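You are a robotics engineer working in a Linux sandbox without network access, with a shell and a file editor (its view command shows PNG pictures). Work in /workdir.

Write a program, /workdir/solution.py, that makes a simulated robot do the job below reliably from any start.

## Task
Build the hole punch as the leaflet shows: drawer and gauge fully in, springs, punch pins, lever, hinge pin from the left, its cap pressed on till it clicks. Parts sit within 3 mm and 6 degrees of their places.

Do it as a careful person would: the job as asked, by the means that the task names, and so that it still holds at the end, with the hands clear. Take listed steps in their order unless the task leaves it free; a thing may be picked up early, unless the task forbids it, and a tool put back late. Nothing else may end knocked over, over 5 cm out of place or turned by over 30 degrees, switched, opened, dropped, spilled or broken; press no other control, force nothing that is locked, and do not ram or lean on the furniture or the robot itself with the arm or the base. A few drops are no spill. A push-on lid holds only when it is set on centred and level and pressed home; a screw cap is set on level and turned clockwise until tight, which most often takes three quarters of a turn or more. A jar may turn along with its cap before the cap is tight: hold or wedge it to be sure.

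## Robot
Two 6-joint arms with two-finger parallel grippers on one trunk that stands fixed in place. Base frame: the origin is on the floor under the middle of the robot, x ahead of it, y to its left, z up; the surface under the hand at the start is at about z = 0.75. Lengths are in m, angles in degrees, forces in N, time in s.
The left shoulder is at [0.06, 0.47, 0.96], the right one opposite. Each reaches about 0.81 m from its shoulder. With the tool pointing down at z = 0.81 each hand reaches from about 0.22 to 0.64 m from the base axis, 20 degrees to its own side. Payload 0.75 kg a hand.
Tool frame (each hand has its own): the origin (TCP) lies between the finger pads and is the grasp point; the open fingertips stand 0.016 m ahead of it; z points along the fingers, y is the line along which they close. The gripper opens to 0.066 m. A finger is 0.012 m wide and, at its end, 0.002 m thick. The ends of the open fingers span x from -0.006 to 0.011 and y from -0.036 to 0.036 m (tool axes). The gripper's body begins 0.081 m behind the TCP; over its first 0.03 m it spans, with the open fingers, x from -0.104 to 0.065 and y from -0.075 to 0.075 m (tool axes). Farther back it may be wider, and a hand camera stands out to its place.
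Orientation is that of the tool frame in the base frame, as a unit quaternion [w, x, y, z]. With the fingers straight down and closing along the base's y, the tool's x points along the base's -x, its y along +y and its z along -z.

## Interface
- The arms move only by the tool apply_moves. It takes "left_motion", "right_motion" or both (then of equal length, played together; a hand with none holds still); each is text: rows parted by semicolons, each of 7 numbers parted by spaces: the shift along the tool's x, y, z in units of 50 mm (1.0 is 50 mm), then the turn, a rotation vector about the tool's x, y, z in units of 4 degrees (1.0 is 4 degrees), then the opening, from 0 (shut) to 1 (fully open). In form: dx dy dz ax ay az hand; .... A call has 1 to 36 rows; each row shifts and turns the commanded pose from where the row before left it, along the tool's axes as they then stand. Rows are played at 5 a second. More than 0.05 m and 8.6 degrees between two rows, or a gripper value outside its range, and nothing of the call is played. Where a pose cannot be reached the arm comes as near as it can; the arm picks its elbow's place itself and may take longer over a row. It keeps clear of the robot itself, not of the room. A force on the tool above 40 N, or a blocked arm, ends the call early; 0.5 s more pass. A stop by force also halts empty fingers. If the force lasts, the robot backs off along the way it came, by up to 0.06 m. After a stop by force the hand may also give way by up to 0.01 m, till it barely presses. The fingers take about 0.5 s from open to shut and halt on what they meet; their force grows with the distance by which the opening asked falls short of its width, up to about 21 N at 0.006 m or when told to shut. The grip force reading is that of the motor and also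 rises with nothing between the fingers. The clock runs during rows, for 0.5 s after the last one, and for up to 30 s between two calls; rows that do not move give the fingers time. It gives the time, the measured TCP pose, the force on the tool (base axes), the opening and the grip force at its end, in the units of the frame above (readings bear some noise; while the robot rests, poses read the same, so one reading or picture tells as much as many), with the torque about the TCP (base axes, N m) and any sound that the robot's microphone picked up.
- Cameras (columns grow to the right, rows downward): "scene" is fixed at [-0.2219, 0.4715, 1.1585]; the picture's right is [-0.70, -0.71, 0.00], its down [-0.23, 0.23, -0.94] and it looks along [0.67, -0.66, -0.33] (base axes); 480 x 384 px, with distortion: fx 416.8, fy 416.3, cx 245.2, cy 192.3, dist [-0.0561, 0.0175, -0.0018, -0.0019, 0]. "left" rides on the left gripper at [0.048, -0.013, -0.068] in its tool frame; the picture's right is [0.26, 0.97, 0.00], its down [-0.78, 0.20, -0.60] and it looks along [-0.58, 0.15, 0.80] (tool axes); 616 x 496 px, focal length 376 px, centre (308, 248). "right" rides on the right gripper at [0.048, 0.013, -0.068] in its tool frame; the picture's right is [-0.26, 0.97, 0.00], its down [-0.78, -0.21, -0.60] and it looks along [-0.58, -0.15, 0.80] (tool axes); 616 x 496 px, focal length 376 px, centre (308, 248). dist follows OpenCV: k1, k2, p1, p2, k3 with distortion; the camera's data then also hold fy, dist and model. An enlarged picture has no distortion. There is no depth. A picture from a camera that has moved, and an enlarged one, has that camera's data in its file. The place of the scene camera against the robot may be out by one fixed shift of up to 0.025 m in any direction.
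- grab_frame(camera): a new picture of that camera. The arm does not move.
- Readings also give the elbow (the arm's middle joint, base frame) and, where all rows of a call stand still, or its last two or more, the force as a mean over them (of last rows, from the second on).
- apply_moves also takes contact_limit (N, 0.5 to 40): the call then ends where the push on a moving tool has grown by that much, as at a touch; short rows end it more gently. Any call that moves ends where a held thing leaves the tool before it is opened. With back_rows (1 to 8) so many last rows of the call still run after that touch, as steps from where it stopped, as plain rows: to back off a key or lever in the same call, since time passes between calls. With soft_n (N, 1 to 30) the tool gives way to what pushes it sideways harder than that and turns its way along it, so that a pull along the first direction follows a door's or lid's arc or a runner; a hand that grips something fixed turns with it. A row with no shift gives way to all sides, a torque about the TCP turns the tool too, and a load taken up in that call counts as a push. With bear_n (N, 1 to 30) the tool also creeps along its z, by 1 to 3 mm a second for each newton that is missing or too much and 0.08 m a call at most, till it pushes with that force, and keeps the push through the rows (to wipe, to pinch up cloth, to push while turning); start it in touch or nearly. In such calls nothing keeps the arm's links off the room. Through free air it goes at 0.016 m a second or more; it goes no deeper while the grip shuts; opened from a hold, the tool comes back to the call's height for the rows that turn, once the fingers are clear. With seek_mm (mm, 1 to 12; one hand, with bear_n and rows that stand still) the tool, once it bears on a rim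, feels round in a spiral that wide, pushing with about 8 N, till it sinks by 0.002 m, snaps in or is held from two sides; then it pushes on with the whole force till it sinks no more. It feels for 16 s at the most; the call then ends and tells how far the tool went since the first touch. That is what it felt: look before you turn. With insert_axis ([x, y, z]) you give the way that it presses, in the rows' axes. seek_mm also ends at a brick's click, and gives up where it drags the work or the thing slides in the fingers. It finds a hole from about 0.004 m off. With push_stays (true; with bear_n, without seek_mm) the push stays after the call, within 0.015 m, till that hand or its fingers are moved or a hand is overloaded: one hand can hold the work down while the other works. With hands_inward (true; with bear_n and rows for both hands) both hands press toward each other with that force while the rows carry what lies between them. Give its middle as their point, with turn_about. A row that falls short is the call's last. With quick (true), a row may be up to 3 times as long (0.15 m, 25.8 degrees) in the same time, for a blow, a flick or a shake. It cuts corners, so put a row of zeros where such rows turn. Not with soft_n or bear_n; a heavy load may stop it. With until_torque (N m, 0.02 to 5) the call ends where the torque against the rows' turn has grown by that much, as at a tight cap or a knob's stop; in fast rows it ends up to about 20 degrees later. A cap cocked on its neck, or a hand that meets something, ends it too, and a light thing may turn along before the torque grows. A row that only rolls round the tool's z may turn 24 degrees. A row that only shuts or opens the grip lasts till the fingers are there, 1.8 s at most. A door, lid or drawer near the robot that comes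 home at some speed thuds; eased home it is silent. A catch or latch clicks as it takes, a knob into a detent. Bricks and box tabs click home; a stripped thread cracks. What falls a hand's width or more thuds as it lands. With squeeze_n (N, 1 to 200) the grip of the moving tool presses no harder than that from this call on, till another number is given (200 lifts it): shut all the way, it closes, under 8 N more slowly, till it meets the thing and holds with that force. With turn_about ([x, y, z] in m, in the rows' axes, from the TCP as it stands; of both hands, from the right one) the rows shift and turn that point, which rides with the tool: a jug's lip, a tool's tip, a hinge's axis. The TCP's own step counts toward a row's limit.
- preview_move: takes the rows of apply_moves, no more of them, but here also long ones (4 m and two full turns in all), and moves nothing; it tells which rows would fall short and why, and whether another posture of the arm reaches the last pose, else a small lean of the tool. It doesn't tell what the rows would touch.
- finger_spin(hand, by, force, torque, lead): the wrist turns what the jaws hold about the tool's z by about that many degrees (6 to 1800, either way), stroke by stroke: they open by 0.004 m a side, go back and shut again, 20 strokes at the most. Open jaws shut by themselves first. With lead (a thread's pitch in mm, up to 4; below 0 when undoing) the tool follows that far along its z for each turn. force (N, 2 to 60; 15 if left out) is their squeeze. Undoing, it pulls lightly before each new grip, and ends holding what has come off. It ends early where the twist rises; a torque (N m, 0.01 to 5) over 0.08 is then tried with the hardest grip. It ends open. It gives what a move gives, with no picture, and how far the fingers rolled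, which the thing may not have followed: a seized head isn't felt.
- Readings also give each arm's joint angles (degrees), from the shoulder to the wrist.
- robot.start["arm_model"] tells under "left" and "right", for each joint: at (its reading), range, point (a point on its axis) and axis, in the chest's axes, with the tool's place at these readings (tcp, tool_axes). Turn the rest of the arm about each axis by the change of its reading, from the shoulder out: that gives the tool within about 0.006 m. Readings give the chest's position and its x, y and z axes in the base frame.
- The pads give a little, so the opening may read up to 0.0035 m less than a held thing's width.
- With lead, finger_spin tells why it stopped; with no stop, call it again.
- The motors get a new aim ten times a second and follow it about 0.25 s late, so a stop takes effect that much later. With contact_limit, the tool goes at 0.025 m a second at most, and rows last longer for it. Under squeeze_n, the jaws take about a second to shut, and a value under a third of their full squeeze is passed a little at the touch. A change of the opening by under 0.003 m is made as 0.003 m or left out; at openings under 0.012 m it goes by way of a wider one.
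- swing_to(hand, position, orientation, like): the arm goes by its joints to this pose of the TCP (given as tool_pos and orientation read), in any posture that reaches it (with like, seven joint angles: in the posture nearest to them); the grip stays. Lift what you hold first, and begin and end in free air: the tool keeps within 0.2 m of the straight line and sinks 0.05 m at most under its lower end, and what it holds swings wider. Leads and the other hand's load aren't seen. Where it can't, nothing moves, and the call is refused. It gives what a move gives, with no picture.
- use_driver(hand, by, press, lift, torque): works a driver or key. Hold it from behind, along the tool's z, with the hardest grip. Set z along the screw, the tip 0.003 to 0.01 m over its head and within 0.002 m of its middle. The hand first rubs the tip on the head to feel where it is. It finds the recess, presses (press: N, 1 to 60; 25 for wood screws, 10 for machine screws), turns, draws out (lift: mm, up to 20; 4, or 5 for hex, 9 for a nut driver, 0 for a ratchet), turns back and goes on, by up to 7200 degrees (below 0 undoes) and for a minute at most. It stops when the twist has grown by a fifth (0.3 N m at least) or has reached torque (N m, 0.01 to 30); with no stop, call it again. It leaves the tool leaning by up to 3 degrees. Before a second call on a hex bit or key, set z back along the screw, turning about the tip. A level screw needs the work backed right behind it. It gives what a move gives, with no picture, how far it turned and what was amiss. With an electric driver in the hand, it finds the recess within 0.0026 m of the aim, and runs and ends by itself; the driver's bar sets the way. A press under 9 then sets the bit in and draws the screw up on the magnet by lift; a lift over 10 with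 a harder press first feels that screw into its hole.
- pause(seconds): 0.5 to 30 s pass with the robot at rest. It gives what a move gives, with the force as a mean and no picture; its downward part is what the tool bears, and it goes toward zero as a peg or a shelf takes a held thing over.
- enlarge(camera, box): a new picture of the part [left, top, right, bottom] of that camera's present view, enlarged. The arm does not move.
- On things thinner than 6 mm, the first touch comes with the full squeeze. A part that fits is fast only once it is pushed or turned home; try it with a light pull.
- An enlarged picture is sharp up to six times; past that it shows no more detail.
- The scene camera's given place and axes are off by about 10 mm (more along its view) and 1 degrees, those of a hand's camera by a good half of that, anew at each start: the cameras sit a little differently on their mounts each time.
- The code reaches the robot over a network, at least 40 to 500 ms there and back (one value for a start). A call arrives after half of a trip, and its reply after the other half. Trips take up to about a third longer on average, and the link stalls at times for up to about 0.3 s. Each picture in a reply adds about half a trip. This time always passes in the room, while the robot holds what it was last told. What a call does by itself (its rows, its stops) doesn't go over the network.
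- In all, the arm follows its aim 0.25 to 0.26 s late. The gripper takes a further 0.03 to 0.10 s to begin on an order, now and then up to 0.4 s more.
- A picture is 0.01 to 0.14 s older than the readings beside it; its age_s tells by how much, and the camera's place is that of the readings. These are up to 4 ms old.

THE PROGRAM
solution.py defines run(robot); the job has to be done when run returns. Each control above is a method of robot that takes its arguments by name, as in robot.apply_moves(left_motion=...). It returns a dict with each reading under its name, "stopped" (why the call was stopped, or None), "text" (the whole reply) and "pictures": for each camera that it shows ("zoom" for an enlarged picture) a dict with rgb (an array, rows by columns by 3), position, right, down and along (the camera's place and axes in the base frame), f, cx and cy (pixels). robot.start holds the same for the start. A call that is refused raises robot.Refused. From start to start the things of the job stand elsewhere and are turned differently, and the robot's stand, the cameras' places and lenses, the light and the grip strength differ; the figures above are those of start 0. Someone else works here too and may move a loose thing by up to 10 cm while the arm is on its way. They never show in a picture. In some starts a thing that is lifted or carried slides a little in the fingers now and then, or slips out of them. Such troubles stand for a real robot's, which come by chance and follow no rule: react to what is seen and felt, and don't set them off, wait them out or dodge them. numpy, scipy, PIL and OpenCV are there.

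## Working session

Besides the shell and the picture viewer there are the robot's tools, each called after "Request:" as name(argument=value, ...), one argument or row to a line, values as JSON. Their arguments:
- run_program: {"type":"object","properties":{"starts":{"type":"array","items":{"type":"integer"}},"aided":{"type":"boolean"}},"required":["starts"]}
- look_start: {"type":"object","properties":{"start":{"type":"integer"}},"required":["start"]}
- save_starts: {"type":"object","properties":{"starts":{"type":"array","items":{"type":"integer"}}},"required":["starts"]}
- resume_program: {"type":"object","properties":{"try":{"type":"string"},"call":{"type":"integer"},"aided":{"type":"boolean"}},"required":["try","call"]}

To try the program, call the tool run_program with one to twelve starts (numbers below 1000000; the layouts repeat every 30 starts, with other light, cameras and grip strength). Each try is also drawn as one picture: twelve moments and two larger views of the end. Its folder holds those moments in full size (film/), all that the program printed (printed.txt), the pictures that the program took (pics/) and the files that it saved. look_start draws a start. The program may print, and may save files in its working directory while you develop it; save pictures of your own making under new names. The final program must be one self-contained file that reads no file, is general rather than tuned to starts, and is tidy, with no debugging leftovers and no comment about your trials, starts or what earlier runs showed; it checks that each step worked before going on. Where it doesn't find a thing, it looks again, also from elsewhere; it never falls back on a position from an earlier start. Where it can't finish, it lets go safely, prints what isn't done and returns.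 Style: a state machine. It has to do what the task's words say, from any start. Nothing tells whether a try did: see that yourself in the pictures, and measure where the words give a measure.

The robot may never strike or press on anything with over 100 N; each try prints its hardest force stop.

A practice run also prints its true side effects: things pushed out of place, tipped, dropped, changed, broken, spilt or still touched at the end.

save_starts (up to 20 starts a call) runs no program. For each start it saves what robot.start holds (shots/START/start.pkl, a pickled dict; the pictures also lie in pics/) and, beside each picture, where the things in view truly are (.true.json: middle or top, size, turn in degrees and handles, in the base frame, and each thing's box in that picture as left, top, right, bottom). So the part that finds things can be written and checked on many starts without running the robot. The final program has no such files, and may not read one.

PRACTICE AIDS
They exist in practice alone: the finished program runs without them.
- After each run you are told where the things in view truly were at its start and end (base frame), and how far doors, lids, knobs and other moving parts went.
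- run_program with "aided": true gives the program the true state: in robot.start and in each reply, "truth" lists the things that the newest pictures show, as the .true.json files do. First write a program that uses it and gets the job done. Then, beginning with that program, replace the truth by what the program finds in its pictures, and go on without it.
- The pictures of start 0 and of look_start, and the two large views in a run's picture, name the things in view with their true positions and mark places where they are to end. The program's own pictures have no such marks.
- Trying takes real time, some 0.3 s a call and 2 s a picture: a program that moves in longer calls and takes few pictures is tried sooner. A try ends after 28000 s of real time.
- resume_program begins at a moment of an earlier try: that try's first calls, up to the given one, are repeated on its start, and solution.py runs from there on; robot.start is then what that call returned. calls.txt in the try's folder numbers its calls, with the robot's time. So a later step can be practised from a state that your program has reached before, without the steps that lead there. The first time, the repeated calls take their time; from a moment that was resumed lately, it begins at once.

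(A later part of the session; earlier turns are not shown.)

```bash
cd /workdir && cat src/d_vision.py; cat h3.py h1.py; cat z_debug.py
```

```text
# ---------------------------------------------------------------- pictures and fitting

class View:
    """One picture with the camera's pose and the things that may stand in the way."""

    def __init__(self, picture, camera=None):
        self.rgb = picture["rgb"]
        self.f, self.centre = picture["f"], np.array([picture["cx"], picture["cy"]]) - 0.5
        self.size = np.array(self.rgb.shape[1::-1])
        self.camera = camera
        self.screens, self.hands = [], []
        self.smooth = cv2.GaussianBlur(np.sqrt(self.rgb.astype(np.float32) + 12) * 20, (0, 0), 0.8)
        slope = np.linalg.norm(self.smooth[::4, 2::4] - self.smooth[::4, :-2:4], axis=2) / 2
        self.grain = max(0.7, np.median(slope[slope > 0.05]))

    def project(self, points):
        """Pixels of points in the camera's frame."""
        return points[..., :2] / np.maximum(points[..., 2:], 1e-3) * self.f + self.centre

    def pixels(self, points):
        return self.project(apply(inverse(self.camera), points))

    def within(self, pixels, margin=3):
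        return ((pixels > margin) & (pixels < self.size - 1 - margin)).all(-1)

    def on_plane(self, pixels, height):
        """Where the rays through the pixels meet a level plane."""
        rays = np.insert((np.asarray(pixels, float) - self.centre) / self.f, 2, 1, axis=-1) @ self.camera[:3, :3].T
        return self.camera[:3, 3] + rays * (height - self.camera[2, 3]) / np.minimum(rays[..., 2:], -1e-3)

    def sample(self, pixels):
        flat = pixels.reshape(len(pixels), -1, 2).astype(np.float32)
        values = cv2.remap(self.smooth, flat, None, cv2.INTER_LINEAR, borderMode=cv2.BORDER_REPLICATE)
        return values.reshape(pixels.shape[:-1] + (3,))

    def hidden(self, points):
        hidden = np.zeros(len(points), bool)
        for shape, place, swell in self.screens if len(points) else []:
            back = inverse(place)
            hidden |= shape.hides(apply(back, self.camera[:3, 3]), apply(back, points), swell)
        return hidden

    def contrast(self, pixels, normals, reach):
        """Edge strength, in units of the grain, along the normals at each pixel from -reach to reach."""
        across = np.arange(-reach - 1, reach + 2)[None, :, None, None] * normals[:, None, None]
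        along = np.array([-1.5, 0, 1.5])[None, None, :, None] * (normals[:, ::-1] * [1, -1])[:, None, None]
        profile = self.sample(pixels[:, None, None] + across + along).mean(2)
        return np.linalg.norm(profile[:, 2:] - profile[:, :-2], axis=2) / 2 / self.grain


class Edges:
    """The edge samples of a shape that one view shows, and how they move with the shape's pose."""

    def __init__(self, view, shape, place, step=5.0, most=450):
        relative = inverse(view.camera) @ place
        eye = inverse(relative)[:3, 3]
        index, points, probes, outline = shape.edges_facing(eye)
        local = apply(relative, points)
        pixels = view.project(local)
        run = view.project(local + shape.tangent[index] @ relative[:3, :3].T * shape.spacing) - pixels
        length = np.linalg.norm(run, axis=1) * view.within(pixels) * (local[:, 2] > 0.02)
        step = max(step, length.sum() / (2.5 * most))
        keep = np.flatnonzero(shape.rank[index] < length / step)
        keep = keep[~shape.hides(eye, probes[keep])]
        keep = keep[~view.hidden(apply(place, probes[keep]))]
        if len(keep) > most:
            keep = keep[np.linspace(0, len(keep) - 1, most).astype(int)]
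        self.view, self.count = view, len(keep)
        self.index, self.points, self.pixels, self.outline = index[keep], points[keep], pixels[keep], outline[keep]
        self.normals = unit(run[keep])[:, ::-1] * [1, -1]
        local = local[keep]
        inward = -(self.normals * local[:, :2]).sum(1) / local[:, 2]
        self.gradient = np.c_[self.normals, inward] * view.f / local[:, 2:] @ relative[:3, :3]
        self.jacobian = np.c_[self.gradient, np.cross(self.points, self.gradient)]

    def peaks(self, reach):
        """Offsets and merits of the picture's edges along each sample's normal."""
        strength = self.view.contrast(self.pixels, self.normals, reach + 1)
        before, here, after = strength[:, :-2], strength[:, 1:-1], strength[:, 2:]
        peak = (here >= before) & (here > after) & (here > 1.6)
        rival = cv2.dilate(strength.astype(np.float32), np.ones((1, 7), np.uint8))[:, 1:-1]
        offsets = np.arange(-reach, reach + 1) + peak * 0.5 * (before - after) / np.minimum(before - 2 * here + after, -1e-6)
        return offsets, peak * (here ** 2 / (here ** 2 + 12)) * (here / (rival + 1e-6))


def nearest_peaks(offsets, merits, expected, width):
    """The best edge near each expected offset, and its merit less the distance."""
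    worth = merits * np.exp(-0.5 * ((offsets - expected[:, None]) / width) ** 2)
    best = worth.argmax(1)
    rows = np.arange(len(best))
    return offsets[rows, best], worth[rows, best]


class Fit:
    """A pose found in pictures: how sure it is, and which share of the expected edges was there."""

    def __init__(self, place, covariance, support=0.0, count=0):
        self.pose, self.covariance, self.support, self.count = place, covariance, support, count


def gather_edges(sights, place, reach, most=450):
    groups = [Edges(view, shape, place, most=most // len(sights) + 40) for view, shape in sights]
    groups = [group for group in groups if group.count]
    if sum(group.count for group in groups) < 6:
        return None
    offsets, merits = (np.vstack(part) for part in zip(*(group.peaks(reach) for group in groups)))
    return np.vstack([group.jacobian for group in groups]), offsets, merits


def best_start(jacobian, offsets, merits, covariance, tries):
    """Lets many poses drawn from the covariance slide onto the edges, and gives the best one's step."""
    reach = offsets.shape[1] // 2
    grid = np.arange(-reach, reach + 1)
    values, vectors = np.linalg.eigh(covariance)
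    root = vectors * np.sqrt(np.maximum(values, 1e-18))
    basis = jacobian @ root
    draws = np.random.default_rng(0).normal(size=(tries, 6)) * np.linspace(0, 1.5, tries)[:, None] ** 0.5
    rows = np.arange(len(basis))
    for width in (reach / 4 + 1, reach / 8 + 1, 1.5, 1.0):
        worth = merits[:, None, :] * np.exp(-0.5 * ((offsets[:, None, :] - grid[None, :, None]) / width) ** 2)
        aim, weight = np.take_along_axis(offsets, worth.argmax(2), 1), worth.max(2)
        for _ in range(3):
            shift = draws @ basis.T
            cell = np.clip(np.round(shift).astype(int) + reach, 0, 2 * reach)
            w = weight[rows, cell] * (np.abs(shift) < reach + 1)
            normal = np.einsum("kn,ni,nj->kij", w, basis, basis, optimize=True) / (4 * width ** 2) + np.eye(6)
            draws = np.linalg.solve(normal, ((w * aim[rows, cell]) @ basis / (4 * width ** 2))[..., None])[..., 0]
    shift = draws @ basis.T
    cell = np.clip(np.round(shift).astype(int) + reach, 0, 2 * reach)
    score = (weight[rows, cell] * (np.abs(shift) < reach + 1)).sum(1) - (draws ** 2).sum(1) * (0.3 + len(rows) / 300)
    return root @ draws[score.argmax()]


def fit_shape(sights, guess, covariance, start=None, scatter=None):
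    """Fits a shape's edges to its views, held to the guess by the covariance of its step."""
    place, scatter = guess if start is None else start, covariance if scatter is None else scatter
    stiffness = np.linalg.inv(covariance)
    found = gather_edges(sights, place, 1, 100)
    if found is None:
        return Fit(guess, covariance)
    wander = np.percentile(np.sqrt(np.einsum("ni,ij,nj->n", found[0], scatter, found[0])), 80)
    if wander > 1:
        found = gather_edges(sights, place, int(np.clip(2.5 * wander, 5, 40)), 200) or found
        place = stepped(place, best_start(*found, scatter, int(np.clip(25 * wander, 40, 200))))
    for width in (2.5, 1.5, 1.0):
        found = gather_edges(sights, place, 6)
        if found is None:
            return Fit(guess, covariance)
        jacobian, offsets, merits = found
        step, pull = np.zeros(6), difference(guess, place)
        for _ in range(5):
            aim, weight = nearest_peaks(offsets, merits, jacobian @ step, width)
            weighted = jacobian * (weight / (3 * width ** 2))[:, None]
            normal = weighted.T @ jacobian + stiffness
            step = np.linalg.solve(normal, weighted.T @ aim - stiffness @ pull)
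        place = stepped(place, step)
    support = nearest_peaks(offsets, merits, jacobian @ step, 1.3)[1].mean()
    return Fit(place, np.linalg.inv(normal), support, len(jacobian))


class Evidence:
    """For each pixel and edge direction, how much it speaks for a new thing's edge being there."""
    BINS = 8

    def __init__(self, view, known, slack):
        dx, dy = (cv2.Sobel(view.smooth, cv2.CV_32F, i, 1 - i, scale=1 / 8) for i in (1, 0))
        xx, yy, xy = (dx * dx).sum(2), (dy * dy).sum(2), (dx * dy).sum(2)
        angle = 0.5 * np.arctan2(2 * xy, xx - yy)
        strength = np.sqrt((xx + yy + np.hypot(xx - yy, 2 * xy)) / 2) / np.float32(view.grain)
        grid = np.dstack(np.meshgrid(*(np.arange(n, dtype=np.float32) for n in view.size)))
        across = np.dstack([np.cos(angle), np.sin(angle)])
        for side in (-1, 1):
            strength_beside = cv2.remap(strength, grid + side * across, None, cv2.INTER_LINEAR)
            angle[strength < strength_beside] = np.nan
        merit = (strength > 1.6) * strength ** 2 / (strength ** 2 + 12)
        blind = np.zeros((self.BINS,) + merit.shape, np.uint8)
        for shape, place in known:
            edges = Edges(view, shape, place, 2.0, 4000)
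            column, row = np.round(edges.pixels).astype(int).T
            for shift in (-0.5, 0.5):
                blind[self.bin_of(edges.normals, shift), row, column] = 1
        covered = self.cover(view)
        disc = cv2.getStructuringElement(cv2.MORPH_ELLIPSE, (2 * slack + 1,) * 2)
        self.view, self.maps = view, np.zeros(blind.shape, np.float32)
        for k in range(self.BINS):
            unknown = ~(cv2.dilate(blind[k], np.ones((5, 5), np.uint8)) | covered).astype(bool)
            mine = (merit * unknown * (np.cos(2 * (angle - k * np.pi / self.BINS)) > 0.8)).astype(np.float32)
            near = cv2.GaussianBlur(cv2.dilate(mine, disc), (0, 0), 0.3 + slack / 3)
            self.maps[k] = (near - np.maximum(0.25, cv2.blur(near, (41, 41)))) * unknown
        self.maps[:, [0, -1]] = self.maps[:, :, [0, -1]] = 0
        self.openness = cv2.blur(1 - covered.astype(np.float32), (121, 121), borderType=cv2.BORDER_CONSTANT)

    def shows(self, point):
        """The share of the surroundings of a point that the picture shows."""
        pixel = self.view.pixels(point)
        return self.openness[int(pixel[1]), int(pixel[0])] if self.view.within(pixel) else 0.0

    @staticmethod
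    def cover(view):
        covered = np.zeros(view.size[::-1], np.uint8)
        for shape, place, _ in view.hands:
            for corners in shape.pieces:
                local = apply(inverse(view.camera) @ place, corners)
                if (local[:, 2] > 0.005).sum() > 2:
                    pixels = np.clip(view.project(local[local[:, 2] > 0.005]), -9999, 9999).astype(np.int32)
                    cv2.fillConvexPoly(covered, cv2.convexHull(pixels), 1)
        return cv2.dilate(covered, np.ones((9, 9), np.uint8))

    def bin_of(self, normals, shift=0.0):
        return np.round(np.arctan2(normals[:, 1], normals[:, 0]) / np.pi * self.BINS + shift).astype(int) % self.BINS

    def scores(self, shape, place, shifts):
        """The mean evidence along the shape's edges, for the pose shifted in many ways."""
        view = self.view
        relative = inverse(view.camera) @ place
        if not view.within(view.project(apply(relative, shape.middle)), -60):
            return np.zeros(len(shifts))
        points, tangents = shape.sketch(inverse(relative)[:3, 3])
        local = apply(relative, points)
        run = view.project(local + tangents @ relative[:3, :3].T * MM) - view.project(local)
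        spots = local.astype(np.float32).T[:, None] + (shifts @ view.camera[:3, :3]).astype(np.float32).T[:, :, None]
        scale = np.float32(view.f) / np.maximum(spots[2], 0.01)
        column, row = (np.clip(spots[k] * scale + np.float32(view.centre[k] + 0.5), 0, view.size[k] - 1).astype(np.int32) for k in (0, 1))
        return self.maps.ravel()[(self.bin_of(run[:, ::-1] * [1, -1]) * view.size[1] + row) * view.size[0] + column].mean(1)

    def backing(self, shape, place):
        """The mean evidence along those edges of a shape that nothing hides; less where few of them show."""
        edges = Edges(self.view, shape, place, 2.0, 300)
        column, row = np.round(edges.pixels).astype(int).T
        return self.maps[self.bin_of(edges.normals), row, column].sum() / (edges.count + shape.radius / (2 * MM))


def search(evidences, shape, rests, yaws, region, step, count=6):
    """The best poses of a shape that rests within a region of the board, given as spans of x and y."""
    cells = np.arange(-7, 8) * step
    shifts = np.array([(x, y, 0) for x in cells for y in cells])
    tiles = itertools.product(*(np.arange(low + 7 * step, high + 7 * step, 15 * step) for low, high in region))
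    found = []
    for tile in tiles:
        showing = heapq.nlargest(3, evidences, key=lambda evidence: evidence.shows(np.r_[tile, 0.015]))
        for rest, yaw in itertools.product(rests, yaws):
            place = pose([*tile, 0], turn(Z * yaw * DEG)) @ rest
            scores = sum(evidence.scores(shape, place, shifts) for evidence in showing)
            found.append((scores.max(), moved(place, shifts[scores.argmax()])))
    best = []
    for score, place in sorted(found, key=lambda entry: -entry[0])[:400]:
        ends = apply(place, shape.corners)
        if len(best) < count and all(np.abs(ends - apply(other, shape.corners)).max() > 4 * step for _, other in best):
            best.append((score, place))
    return best


def fit_fingers(sights, guess, covariance):
    """Searches for the fingers in views of several openings, all round where they are expected."""
    cells = np.arange(-14, 15) * MM
    shifts = np.array(list(itertools.product(cells, cells, cells * 2))) @ sights[0][0].camera[:3, :3].T
    scores = sum(Evidence(view, [], 3).scores(shape, guess, shifts) for view, shape in sights)
    fits = []
    for _ in range(8):
        shift = shifts[scores.argmax()]
        scores[np.linalg.norm(shifts - shift, axis=1) < 3.5 * MM] = -np.inf
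        fits.append(fit_shape(sights, guess, covariance, moved(guess, shift), spread(1.0, 0.7)))
    return max(fits, key=lambda fit: fit.support)


# all candidates: best true and best false merits
exec(open('/workdir/h1.py').read().split("if __name__=='__main__':\n    names")[0])
for run in sys.argv[2:]:
    T=truth(int(run.split('start')[1]));V=survey_views(run);out=[]
    for w in sys.argv[1].split(','):
        J=job_of(run,2);S=J.scene;ns=[n for n in SEATS if n==w or n in('left '+w,'right '+w)];kind=SEATS[ns[0]].kind
        for n in ns: S.shapes.pop(n,None)
        h=[h for h in SURVEYS if ns[0] in SURVEYS[h][1]][0];region=SURVEYS[h][0];views=[get_look(run,i) for i in V[h]];t=time.time()
        H=list(haunts(kind,region));H=H[:len(HOLDERS.get(kind,[]))+1] if os.environ.get('Q') else H
        C=[]
        for k,found in enumerate(J.finder._candidates(kind,views,H)):
            for f in found:
                m=apply(f.pose,kind.shape.middle);E=[np.linalg.norm(m-p)*1000 for p,y in T[TN[w]]];j=int(np.argmin(E))
                C.append((f.score,k,j if E[j]<15 else -1,E[j],np.degrees(np.arccos(min(1,abs(f.pose[2,:3]).max()))),f.support,yaw_of(f.pose[:3,0])))
        C.sort(reverse=True);s=w+':'
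        for j in list(range(len(ns)))+[-1]:
            c=[c for c in C if c[2]==j]
            s+=(' T' if j>=0 else ' F')+' '.join(f'{a[0]:.2f}(h{a[1]} e{a[3]:.0f} t{a[4]:.0f}'+(f' y{a[6]:.0f}' if kind.end_for_end is not None else '')+')' for a in ([c[0]]+[a for a in c if abs(a[4]-c[0][4])>8 or kind.end_for_end is not None and abs(abs(a[6]-c[0][6])-180)<30][:1] if c else []))
        out.append(s+f' {time.time()-t:.0f}s')
    print(run[4:],' | '.join(out),flush=True)
# offline survey search on saved looks
_s=open('/workdir/p4.py').read();exec(_s[:_s.rindex("if __name__")]);exec(open('/workdir/looks.py').read().split('\n',1)[1])
def truth(k):
    T={}
    for f in glob.glob(f'/workdir/shots/{k%30}/pics/*.true.json'):
        for t in json.load(open(f))['things']:
            if not any(np.allclose(t['centre'],u['centre']) for u in T.setdefault(t['name'],[])): T[t['name']].append(t)
    c=np.r_[T['punch base'][0]['centre'][:2],0.762]
    return {n:[(np.array(t['centre'])-c,t.get('yaw')) for t in v] for n,v in T.items()}
TN={'drawer':'chip drawer','gauge':'paper gauge','spring':'return spring','pin':'punch pin','lever':'punch lever','hinge pin':'hinge pin','cap':'pin cap'}
def survey_views(run):
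    V={'left':[],'right':[]}
    for l in open(f'/workdir/runs/{run}/out.txt'):
        if 'S02' in l: break
        w=l.split()
        if w[1][0]=='L' and w[1][1:].isdigit(): V[w[2]].append(int(w[1][1:]))
    return V
def redo(run,names=None):
    J=job_of(run,2);S=J.scene;T=truth(int(run.split('start')[1]));V=survey_views(run);out=[]
    old={n:J.belief.world(n) for n in S.shapes if n in SEATS}
    for n in old:
        if names is None or n.split()[-1] in names and n!='hinge pin': del S.shapes[n]
    for h,(region,ns) in SURVEYS.items():
        views=[get_look(run,i) for i in V[h]]
        for n in ns:
            if n in S.shapes: continue
            t=time.time();ok=J.finder.find(n,SEATS[n].kind,views,region);s=f'{n[0]}{n.split()[-1][:3]} {J.finder.merit or 0:.2f}'
            if ok:
                P=J.belief.world(n);m=apply(P,SEATS[n].kind.shape.middle);c=T.get(TN.get(n) or TN[n.split()[-1]],[])
                e=min([np.linalg.norm(m-p)*1000 for p,y in c] or [-1]);tilt=np.degrees(np.arccos(min(1,abs(P[2,:3]).max())))
                s+=f' e{e:.0f}'+(f' t{tilt:.0f}' if tilt>2 else '')+('!!' if e>5 else '')
            else: s+=' NONE!!'
            out.append(s+f' {time.time()-t:.0f}s')
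    print(run,' | '.join(out),flush=True);return J
if __name__=='__main__':
    names=None if sys.argv[1]=='all' else sys.argv[1].split(',')
    for r in sys.argv[2:]: redo(r,names)


import pickle,time,os,copy,traceback,io,base64,zlib
np.set_printoptions(precision=2,suppress=True,linewidth=220)
U=np.r_[[1000]*3,[57.3]*3];DBG=dict(n=0,calls=0,t0=time.process_time(),k=0);RESUME=None;LIMIT=6
def say(*a):
    print(f"[{DBG['calls']}]",*a,file=open('out.txt','a'))
def track(M,r,*a,**k):
    for h in a[0]:
        A=M.arms[h];q=A.aim-sag_and_friction(A.joints)[0];T=forward(A.joints);d=difference(forward(q),T)
        print(DBG['calls'],h[0],len(a[0][h]),(A.joints/DEG).round().astype(int),'res',(A.joints-q)/DEG,'mm',(T[:3,3]-forward(q)[:3,3])*1000,'F',A.force,file=open('track.txt','a'))
def _wrap(cls,name,after):
    f=getattr(cls,name)
    def g(self,*a,**k):
        r=f(self,*a,**k);after(self,r,*a,**k);return r
    setattr(cls,name,g)
class _Counting:
    def __init__(s,r): s.r=r;s.start=r.start;s.Refused=r.Refused
    def __getattr__(s,n):
        def call(**k):
            try: o=getattr(s.r,n)(**k)
            except s.r.Refused as e: say('REFUSED',n,str(e)[:200]);raise
            DBG['calls']+=1;DBG['t']=o.get('time_s',DBG.get('t'))
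            if o.get('stopped'): say('STOPPED',o['stopped'])
            for line in o['text'].split('\n') if n not in('enlarge','grab_frame') else []:
                if line.strip() and not line.startswith(('left_','right_','chest','time_s','left joints','right joints')): say('TEXT',line[:300])
            return o
        return call
def _looked(S,v,hand,*a,**k):
    DBG['n']+=1
    d=dict(jpg=cv2.imencode('.jpg',v.rgb[:,:,::-1],[1,96])[1],f=v.f,centre=v.centre,camera=v.camera,hand=hand,things={n:S.belief.world(n) for n in S.shapes},fits=list(v.fits),
           tools={h:(S.belief.world(h),S.arms[h].gap+0.002*(S.held_by(h) is not None)) for h in HANDS})
    pickle.dump(d,open(f"L{DBG['n']:03d}.pkl",'wb'))
    say(f"L{DBG['n']}",hand,f"z{v.f/376:.1f}",' '.join(f"{n or 'board'}:{f.support:.2f}/{f.count}{'' if f.taken else '!'}{f.note}" for n,f in v.fits.items() if f.count))
_wrap(Scene,'look',_looked);_wrap(Mover,'play',track)
_measure=Scene.measure
def measure(S,v,n):
    c=v.hand+' camera';r0=inverse(S.belief.world(c))@S.belief.world(n);f=_measure(S,v,n);r1=inverse(S.belief.world(c))@S.belief.world(n)
    m=S.shapes[n].middle if n else apply(inverse(r0),[0,0,0.15]);f.note=f"({np.linalg.norm(apply(r1,m)-apply(r0,m))*1000:.1f},{size_of(difference(r0,r1))[1]:.1f}d)";return f
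Scene.measure=measure
def fmtp(M): return f"{M[:3,3]*1000} {turn_vector(M[:3,:3])/DEG}"
_wrap(Finder,'find',lambda F,r,n,*a,**k:say('find',n,r and fmtp(F.belief.world(n)),'merit',getattr(F,'merit',0),f"cpu {time.process_time()-DBG['t0']:.0f}"))
_wrap(Scene,'find_fingers',lambda S,r,h:say('fingers',h,r,difference(S.arms[h].mount,S.belief.local[h+' camera'])*U))
_wrap(Scene,'find_board',lambda S,r,h:say('board',h,r))
_wrap(Planner,'stopover',lambda P,r,n,*a:say('stopover',n,r and (fmtp(r[0]),r[1].hand,r[1].lean)))
_wrap(Handler,'pick',lambda H,r,n,p:say('picked',n,p.hand,p.lean,'gap',round(H.scene.arms[p.hand].gap*1000,1),'slip',difference(inverse(p.hold),H.belief.local[n])*U))
_wrap(Router,'watch',lambda R,r,h,*a:say('watch',h,r,R.belief.world(h+' camera')[:3,3]*1000))
def _fit(tag):
    def f(F,r,*a,**k):
        al,si=F.error();ex=()
        if tag=='look':
            ex=('base',F.belief.world('base')[:2,3]*1000,round(yaw_of(F.belief.world('base')[:3,0]),1))
            if isinstance(F,Pushing): ex+=('play',difference(np.eye(4),F.belief.local[F.hand])*U)
        say('  ',type(F).__name__[0],F.hand[0],tag,*((round(a[tag=='peck']*1000,1),) if tag!='look' else ()),f'short {al*1000:.1f} aside',np.round(si*1000,1),'rot',np.round(difference(F.tool(al),F.belief.world(F.hand))[3:]*57.3,1),'F',F.scene.arms[F.hand].force,*ex)
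    return f
for n in('look','peck'): _wrap(Fitting,n,_fit(n))
_wrap(Guide,'slide_to',_fit('slide'));_wrap(Pushing,'look',_fit('look'))
_wrap(Pushing,'aims_toward',lambda F,r,f:say('   force',F.hand,f))
_wrap(Fitting,'feel_rim',lambda F,r:say('   rim done',np.round(F.error()[0]*1000,1),np.round(F.error()[1]*1000,1)))
_wrap(Scene,'prefers',lambda S,r,v,n,*a:say('prefers',n,r))
def _checked(J,r):
    s=SEATS[J.name];say('check',J.name,r,np.array(s.misfit(J.belief.local[J.name],s.mark))*[1000,1000,1],fmtp(inverse(s.pose)@J.belief.local[J.name]),'base',fmtp(J.belief.world('base')))
_wrap(Job,'check',_checked)
_wrap(Handler,'examine',lambda H,r,n:say('examine',n,r,np.array(SEATS[n].misfit(H.belief.local[n],SEATS[n].mark))*[1000,1000,1]))
_wrap(Pushing,'push_home',lambda F,r,b:say('pushed',F.name,F.hand,F.plan.lean,round(F.error()[0]*1000,1),'base',fmtp(F.belief.world('base'))))
_print=print
def print(*a,**k):
    if 'file' not in k: say('PRINT',*a)
    _print(*a,**k)
def _statics():
    d={}
    for k,v in list(globals().items()):
        if isinstance(v,(type,Shape,Kind)) and not k.startswith('_'): d[k]=v
    for k,s in SEATS.items():
        d['seat',k]=s;d['shape',k]=s.kind.shape
        for i,g in enumerate(s.kind.grips+[s.push]):
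            if g: d['grip',k,i]=g
    return d
def dump_job(job):
    ids={id(v):k for k,v in _statics().items()};ids[id(job.scene.robot)]='robot'
    for v in job.scene.lenses.values(): v.rgb=v.smooth=None;v.hands=[]
    class P(pickle.Pickler):
        def persistent_id(s,o): return ids.get(id(o))
    b=io.BytesIO();P(b).dump((job,{k:DBG[k] for k in('n','calls','k')}));return b.getvalue()
def load_job(data,robot):
    job=_load_job(data,robot);job.scene.__dict__.setdefault('lost_at',collections.defaultdict(list));return job
def _load_job(data,robot):
    d=_statics();d['robot']=robot
    class P(pickle.Unpickler):
        def persistent_load(s,k): return d[k]
    job,dbg=P(io.BytesIO(data)).load();DBG.update(dbg);return job
_step=Job.step
def step(J):
    if sum(J.setbacks.values())>LIMIT or time.process_time()-DBG['t0']>900: J.state='end';say('DEV STOP');return
    DBG['k']+=1;open(f"S{DBG['k']:02d}.pkl",'wb').write(dump_job(J))
    say(f"==== S{DBG['k']:02d}",J.state,J.name,J.plan and (J.plan.hand,J.plan.lean),f"cpu {time.process_time()-DBG['t0']:.0f} t {DBG.get('t')}");_step(J)
Job.step=step
def run(robot):
    robot=_Counting(robot)
    try:
        J=load_job(zlib.decompress(base64.b64decode(RESUME)),robot) if RESUME else Job(robot)
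        if RESUME:
            DBG['k']-=1
            if 'left_tool_pos' in robot.start:
                J.mover.take(robot.start)
                for A in J.mover.arms.values():
                    if A.gap>A.opening+0.004 and not J.scene.held_by(A.hand) or A.gap<A.opening-0.004: A.opening=A.gap
            for h in HANDS: J.mover.anchor(h)
        go(J)
    except Exception: say(traceback.format_exc());print(traceback.format_exc()[-300:])
def go(J): J.run();say('END',f"cpu {time.process_time()-DBG['t0']:.0f} t {DBG.get('t')}")
```

```bash
cd /workdir && cat g1.py; python3 g1.py 'insert hinge' | cut -c1-1500 | head -60
```

```text
import re,sys,glob
for f in sorted(glob.glob('runs/038_*/out.txt')):
    st=None;s=''
    for l in open(f):
        if '====' in l:
            if s: print(f[5:16],s)
            st=l;s='';continue
        if sys.argv[1] in (st or ''):
            m=re.search(r'([FP]) ([lr]) (peck|look|slide) ([-\d.]+ )?short ([-\d.]+) aside \[ *([-\d.]+) +([-\d.]+) *\]',l)
            if m and m[3]!='slide': s+=f" {m[2] if m[1]=='P' else ''}{'P' if m[3]=='peck' else 'L'}{m[5]}({float(m[6]):.1f},{float(m[7]):.1f})"
            m=re.search(r'force left (\d+)',l)
            if m: s+=f' |{m[1]}'
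            if 'heard' in l: s+=' SOUND'
            if 'Trouble' in l: s+=' '+l.split('PRINT')[1].strip()
038_start36  L138.5(1.1,-3.9) L130.0(-1.4,-1.5) L128.4(-0.3,-0.2) P124.4(1.7,-4.0) P124.3(-1.1,-2.9) P124.1(-0.6,-0.7) P124.1(1.2,-0.3) L124.5(0.3,2.4) L131.3(-1.7,-3.7) L129.8(-1.9,-0.6) L128.2(-0.4,1.4) P121.0(-0.3,-0.6) L120.7(-0.2,-0.3) P116.9(0.1,-0.4) L116.8(0.0,-0.4) L98.1(0.3,-1.0) L75.3(-0.0,-0.9) L47.1(0.5,-0.6) L22.2(-0.1,-0.7) P12.5(0.2,-0.5) L12.6(0.1,-0.6) L2.0(-0.2,-0.2)
038_start38  L134.9(-0.5,-4.1) L130.0(-0.2,-0.8) P121.0(-0.6,-0.4) L120.6(-0.3,-0.2) P115.0(0.1,-1.1) L114.6(-0.3,-0.5) L95.4(-0.0,-0.6) L71.2(-0.4,-0.2) L45.9(-0.4,-0.7) L21.2(-0.6,-1.4) P12.0(-0.2,-1.4) L11.8(-0.3,-1.1) L1.6(-0.3,-0.6)
038_start39  L136.7(-0.2,0.1) L128.9(1.9,-1.8) L128.9(-1.1,-0.4) P124.1(0.5,-2.4) P122.1(-1.0,0.5) L122.2(-0.6,0.7) P116.9(0.2,-1.1) L116.5(0.1,-0.9) L98.3(0.3,0.4) L74.5(-0.3,-1.1) L49.1(-0.2,-0.8) L23.6(-0.3,-1.2) P13.2(-0.1,-0.9) L13.0(-0.2,-1.1) L1.2(0.7,-0.8)
038_start48  L136.0(1.2,-0.7) L129.8(1.4,-1.0) P122.5(0.2,-0.7) P122.6(-0.0,-0.8) P121.1(0.1,-0.4) L120.6(0.1,-0.2) P115.8(0.2,-0.2) L115.7(-0.1,-0.6) L99.4(-0.1,-0.4) L74.8(0.1,-0.6) L49.5(-0.2,-0.9) L23.3(-0.1,-0.6) P14.0(-0.3,-1.6) L13.5(-0.1,-1.2) L2.5(0.5,-0.8) L1.8(0.5,0.0)
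038_start52  L138.3(-0.6,-3.9) L129.0(4.4,-0.1) L129.1(0.3,0.8) P120.5(0.4,-0.6) L119.9(0.2,-0.4) P115.9(0.1,-0.5) L115.5(0.1,-0.0) L97.1(0.2,0.0) L72.8(-0.3,0.3) L48.8(-0.1,0.1) L22.3(0.2,-0.4) P13.0(0.8,-0.7) L12.6(0.3,-0.6) L1.7(-0.1,-0.6)
038_start65  L136.4(1.7,-0.3) L130.9(-0.1,-2.1) L127.6(1.8,3.2) L129.2(-0.9,0.8) P124.1(1.9,-3.7) P121.7(-0.1,-0.9) L121.6(-0.2,-1.2) P123.1(2.9,-6.3) P122.7(2.5,-4.7) P122.2(-0.0,-2.4) P116.5(-1.7,2.3) L114.3(-1.4,-1.2) L98.6(0.1,1.4) L69.1(0.8,7.7) L51.4(2.9,9.3) L21.0(3.4,13.6) L29.3(0.8,8.3) L49.0(-7.0,8.2) P61.0(-25.8,-11.8) P64.5(-24.7,-12.9) P64.6(-22.7,-8.5) P66.0(-22.9,-16.7) L65.1(-15.6,6.4) L104.4(-14.2,0.6) Trouble in insert: the hinge pin is not as it should be
038_start65  Trouble in insert: there is no free way for the left hand
038_start65  L137.7(-1.9,-1.1) L130.3(-0.8,-3.7) L128.1(-0.7,-0.1) P121.0(0.3,-0.3) L120.7(0.0,-0.8) P116.3(-0.0,-0.9) L116.6(-0.0,-0.5) L99.3(0.4,-0.4) L73.9(0.1,-0.6) L50.0(0.3,-0.6) L21.5(0.4,-0.2) P13.0(0.2,-0.5) L12.9(0.2,-0.3) L1.7(0.3,-0.3)
038_start87  L137.1(0.6,0.0) L127.9(1.0,-0.7) P119.8(0.2,-1.7) L119.5(0.3,-0.8) P117.6(0.4,-1.0) L117.6(0.2,-0.7) L99.8(-0.0,0.7) L75.9(0.0,-0.3) L50.5(-0.1,-0.4) L21.3(-0.2,-0.4) P11.6(-0.4,-1.3) L11.5(-0.3,-1.2) L0.4(0.1,-0.8)
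```

```bash
cd /workdir && python3 g1.py 'insert left pin' | cut -c1-900 | head -30; python3 g1.py 'insert gauge' | cut -c1-900 | head -30; python3 g1.py 'insert cap' | cut -c1-900 | head -30
```

```text
038_start36  L45.9(-3.2,0.1) L40.5(0.5,-1.2) P30.8(-1.1,0.3) L30.5(-1.0,-0.0) L21.9(-0.2,1.0) P11.6(-0.1,-0.1) L11.3(-0.3,-0.2) L1.7(0.3,0.6)
038_start38  L47.0(-1.1,2.4) L39.0(-0.7,0.8) P31.1(1.1,-0.2) L30.9(1.3,-0.3) L22.0(0.7,-0.1) P13.9(0.0,-0.1) L13.6(0.3,0.1) L4.3(-0.2,0.3) L1.7(0.3,-0.6)
038_start39  L42.6(0.5,1.3) L36.0(0.9,2.1) L36.8(0.6,1.7) L39.6(3.1,-0.1) P28.9(-1.3,-0.1) L29.0(-2.5,1.4) L20.1(-1.2,1.5) L21.1(-0.0,-1.2) P10.6(-0.8,1.3) L10.4(-0.9,1.2) L2.8(-0.5,0.3)
038_start48  L44.5(-0.9,2.4) L39.8(-1.1,-0.5) P27.9(-2.1,0.0) L27.3(-2.0,-0.3) L19.9(-0.1,1.0) P8.9(0.1,0.9) L8.7(-0.2,1.1) L0.8(-0.3,0.7)
038_start52  L46.3(1.8,-1.6) L39.7(0.3,0.4) P30.7(0.9,0.0) L30.1(0.7,0.2) L21.0(-0.0,0.8) P11.9(0.3,-0.7) L11.7(0.4,-0.2) L1.9(0.1,0.5)
038_start65  L47.4(-0.9,0.4) L40.1(0.2,1.1) P30.0(-1.0,-0.9) L30.1(-1.1,-0.5) L21.6(0.2,-0.4) P11.7(-0.6,0.4) L11.4(-0.4,0.2) L2.3(0.5,-0.5)
038_start87  L48.0(-0.9,0.8) L39.7(0.4,0.3) P30.2(0.9,-0.1) L29.8(0.9,0.2) L22.0(0.8,0.0) P12.7(-0.0,-0.6) L12.5(-0.2,-0.7) L3.7(0.8,-0.8) L1.3(-0.2,0.2)
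038_start36  L117.4(-1.5,-3.5) L105.2(1.1,0.0) P96.7(-0.3,-0.8) L96.8(-0.3,-1.1) L78.3(0.6,-0.6) L77.9(-0.0,-0.5)
038_start38  L113.7(-0.8,2.7) L106.8(0.7,0.5) P94.4(0.1,-0.0) L94.3(-0.1,0.0) L77.5(-0.0,-0.5)
038_start39  L110.6(2.2,0.7) L105.5(-1.3,-0.9) P96.1(0.2,-0.4) L96.2(-0.3,-0.5) L79.7(-0.1,-0.5) L77.1(-0.3,-0.4)
038_start48  L119.2(0.1,1.2) L103.8(0.3,-0.2) P98.1(0.5,-2.0) P100.6(-0.1,-0.5) P100.6(0.4,-0.8) P100.5(0.5,-0.2) L101.2(0.6,-0.3) L105.2(1.2,-0.2) P100.3(-1.3,-2.4) P98.9(-0.4,-1.9) P100.0(-0.6,-0.3) P100.0(-0.6,-0.2) L100.9(-0.1,-0.3) L105.1(-1.4,-0.1) P98.8(0.0,-2.4) P101.1(-2.2,-2.0) P101.0(0.9,-0.9) P101.0(-0.3,0.2) L101.2(0.3,0.4) L104.9(-0.2,-0.4) P100.6(-1.3,-2.6) P99.0(0.5,-2.0) P100.7(-2.2,0.1) P98.8(0.5,-1.7) L99.0(0.2,-1.9) L106.4(-0.5,-0.6) P98.9(0.2,-1.7) P100.4(-2.2,-1.4) P98.5(0.2,-2.0) P100.5(-0.5,1.0) L101.0(-0.1,1.1) L106.6(0.5,-1.4) P100.3(-1.9,-3.7) P100.1(1.2,-1.3) P100.1(-2.2,0.3) P98.5(0.8,-2.3) L98.9(0.2,-1.8) Trouble in insert: the gauge does not go in
038_start48  L112.7(0.3,1.2) L106.7(-1.3,-1.0) P98.3(-0.1,-0.4) P98.2(-0.1,-0.4) P98.3(-0.2,-0.4) P97.5(0.7,-0.9) L97.9(-0.0,-0.3) L104.0(-0.1,2.0) L105.7(0.5,0.4) P97.0(-0.5,-0.4) L97.2(-0.6,-0.4) L78.8(-0.5,-0.2) L77.7(0.1,-0.4)
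038_start52  Trouble in insert: the left hand was stopped on its way: stopped in row 7 (left hand): the held thing left the tool; the commanded pose is now the measured one
038_start52  L114.0(0.2,0.4) L104.6(0.8,-0.2) P96.0(0.1,-0.8) L96.1(-0.3,-0.6) L78.6(0.0,-0.5) L77.1(0.0,-0.2)
038_start65  L111.5(0.5,-1.9) L104.2(0.1,-0.2) P96.7(1.8,-0.3) L96.6(1.4,-0.3) L81.0(0.2,0.1) L77.2(0.1,-0.4)
038_start87  L114.1(0.2,0.5) L106.8(1.3,0.3) P96.9(0.5,-1.0) L96.4(0.5,-1.3) L84.1(0.4,1.1) L75.7(0.1,-0.4)
038_start36  L25.0(-0.4,-1.1) lL13.1(-2.0,0.7) lL-0.2(1.3,-0.9) L15.9(0.5,0.2) P7.5(0.4,0.8) L7.4(0.5,0.7) L2.5(-0.2,0.5) lL-0.1(1.3,-0.3)
038_start38  L23.8(-1.2,-1.6) lL13.6(0.8,0.2) lL-0.2(1.1,-1.3) L17.1(0.7,-0.2) P9.0(-0.6,0.7) L8.5(-0.4,0.8) L2.3(-0.4,0.4) lL-0.3(2.0,-0.6)
038_start39  L24.0(0.3,-2.2) lL12.5(-2.6,-1.2) lL-0.6(1.8,-1.2) L16.1(0.8,0.6) P8.6(0.3,-0.4) L8.8(0.6,-0.2) L3.0(0.3,-0.0) lL-0.6(1.8,-0.7)
038_start48  L25.3(1.3,-1.4) lL17.2(-2.0,0.0) lL-0.1(2.2,-0.8) L16.7(-0.0,-1.9) L16.4(-0.4,-0.3) P8.5(1.1,0.2) L8.6(1.0,0.2) L2.1(0.6,0.1) lL-0.1(2.3,-0.3)
038_start52  L24.5(-0.1,-0.8) lL14.7(-2.5,-1.6) lL-0.3(2.5,-0.2) L16.8(0.9,-0.1) P8.7(0.6,1.1) L8.4(0.7,1.0) L4.6(0.6,0.6) L1.8(0.6,-0.1) lL-0.0(2.8,0.9)
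038_start65  L24.4(-0.7,-0.2) lL13.7(0.3,0.6) lL-0.3(0.7,-2.0) L16.1(1.3,-0.7) P8.4(0.3,-0.0) L8.4(0.3,0.0) L2.1(0.6,0.1) lL-0.2(1.2,-1.8)
038_start87  L24.8(-1.4,0.0) lL14.2(0.9,0.8) lL-0.4(1.1,-2.6) L16.5(0.4,1.3) P7.9(1.1,0.9) L7.9(0.8,0.9) L1.4(0.5,0.2) lL-0.1(1.3,-1.9)
```

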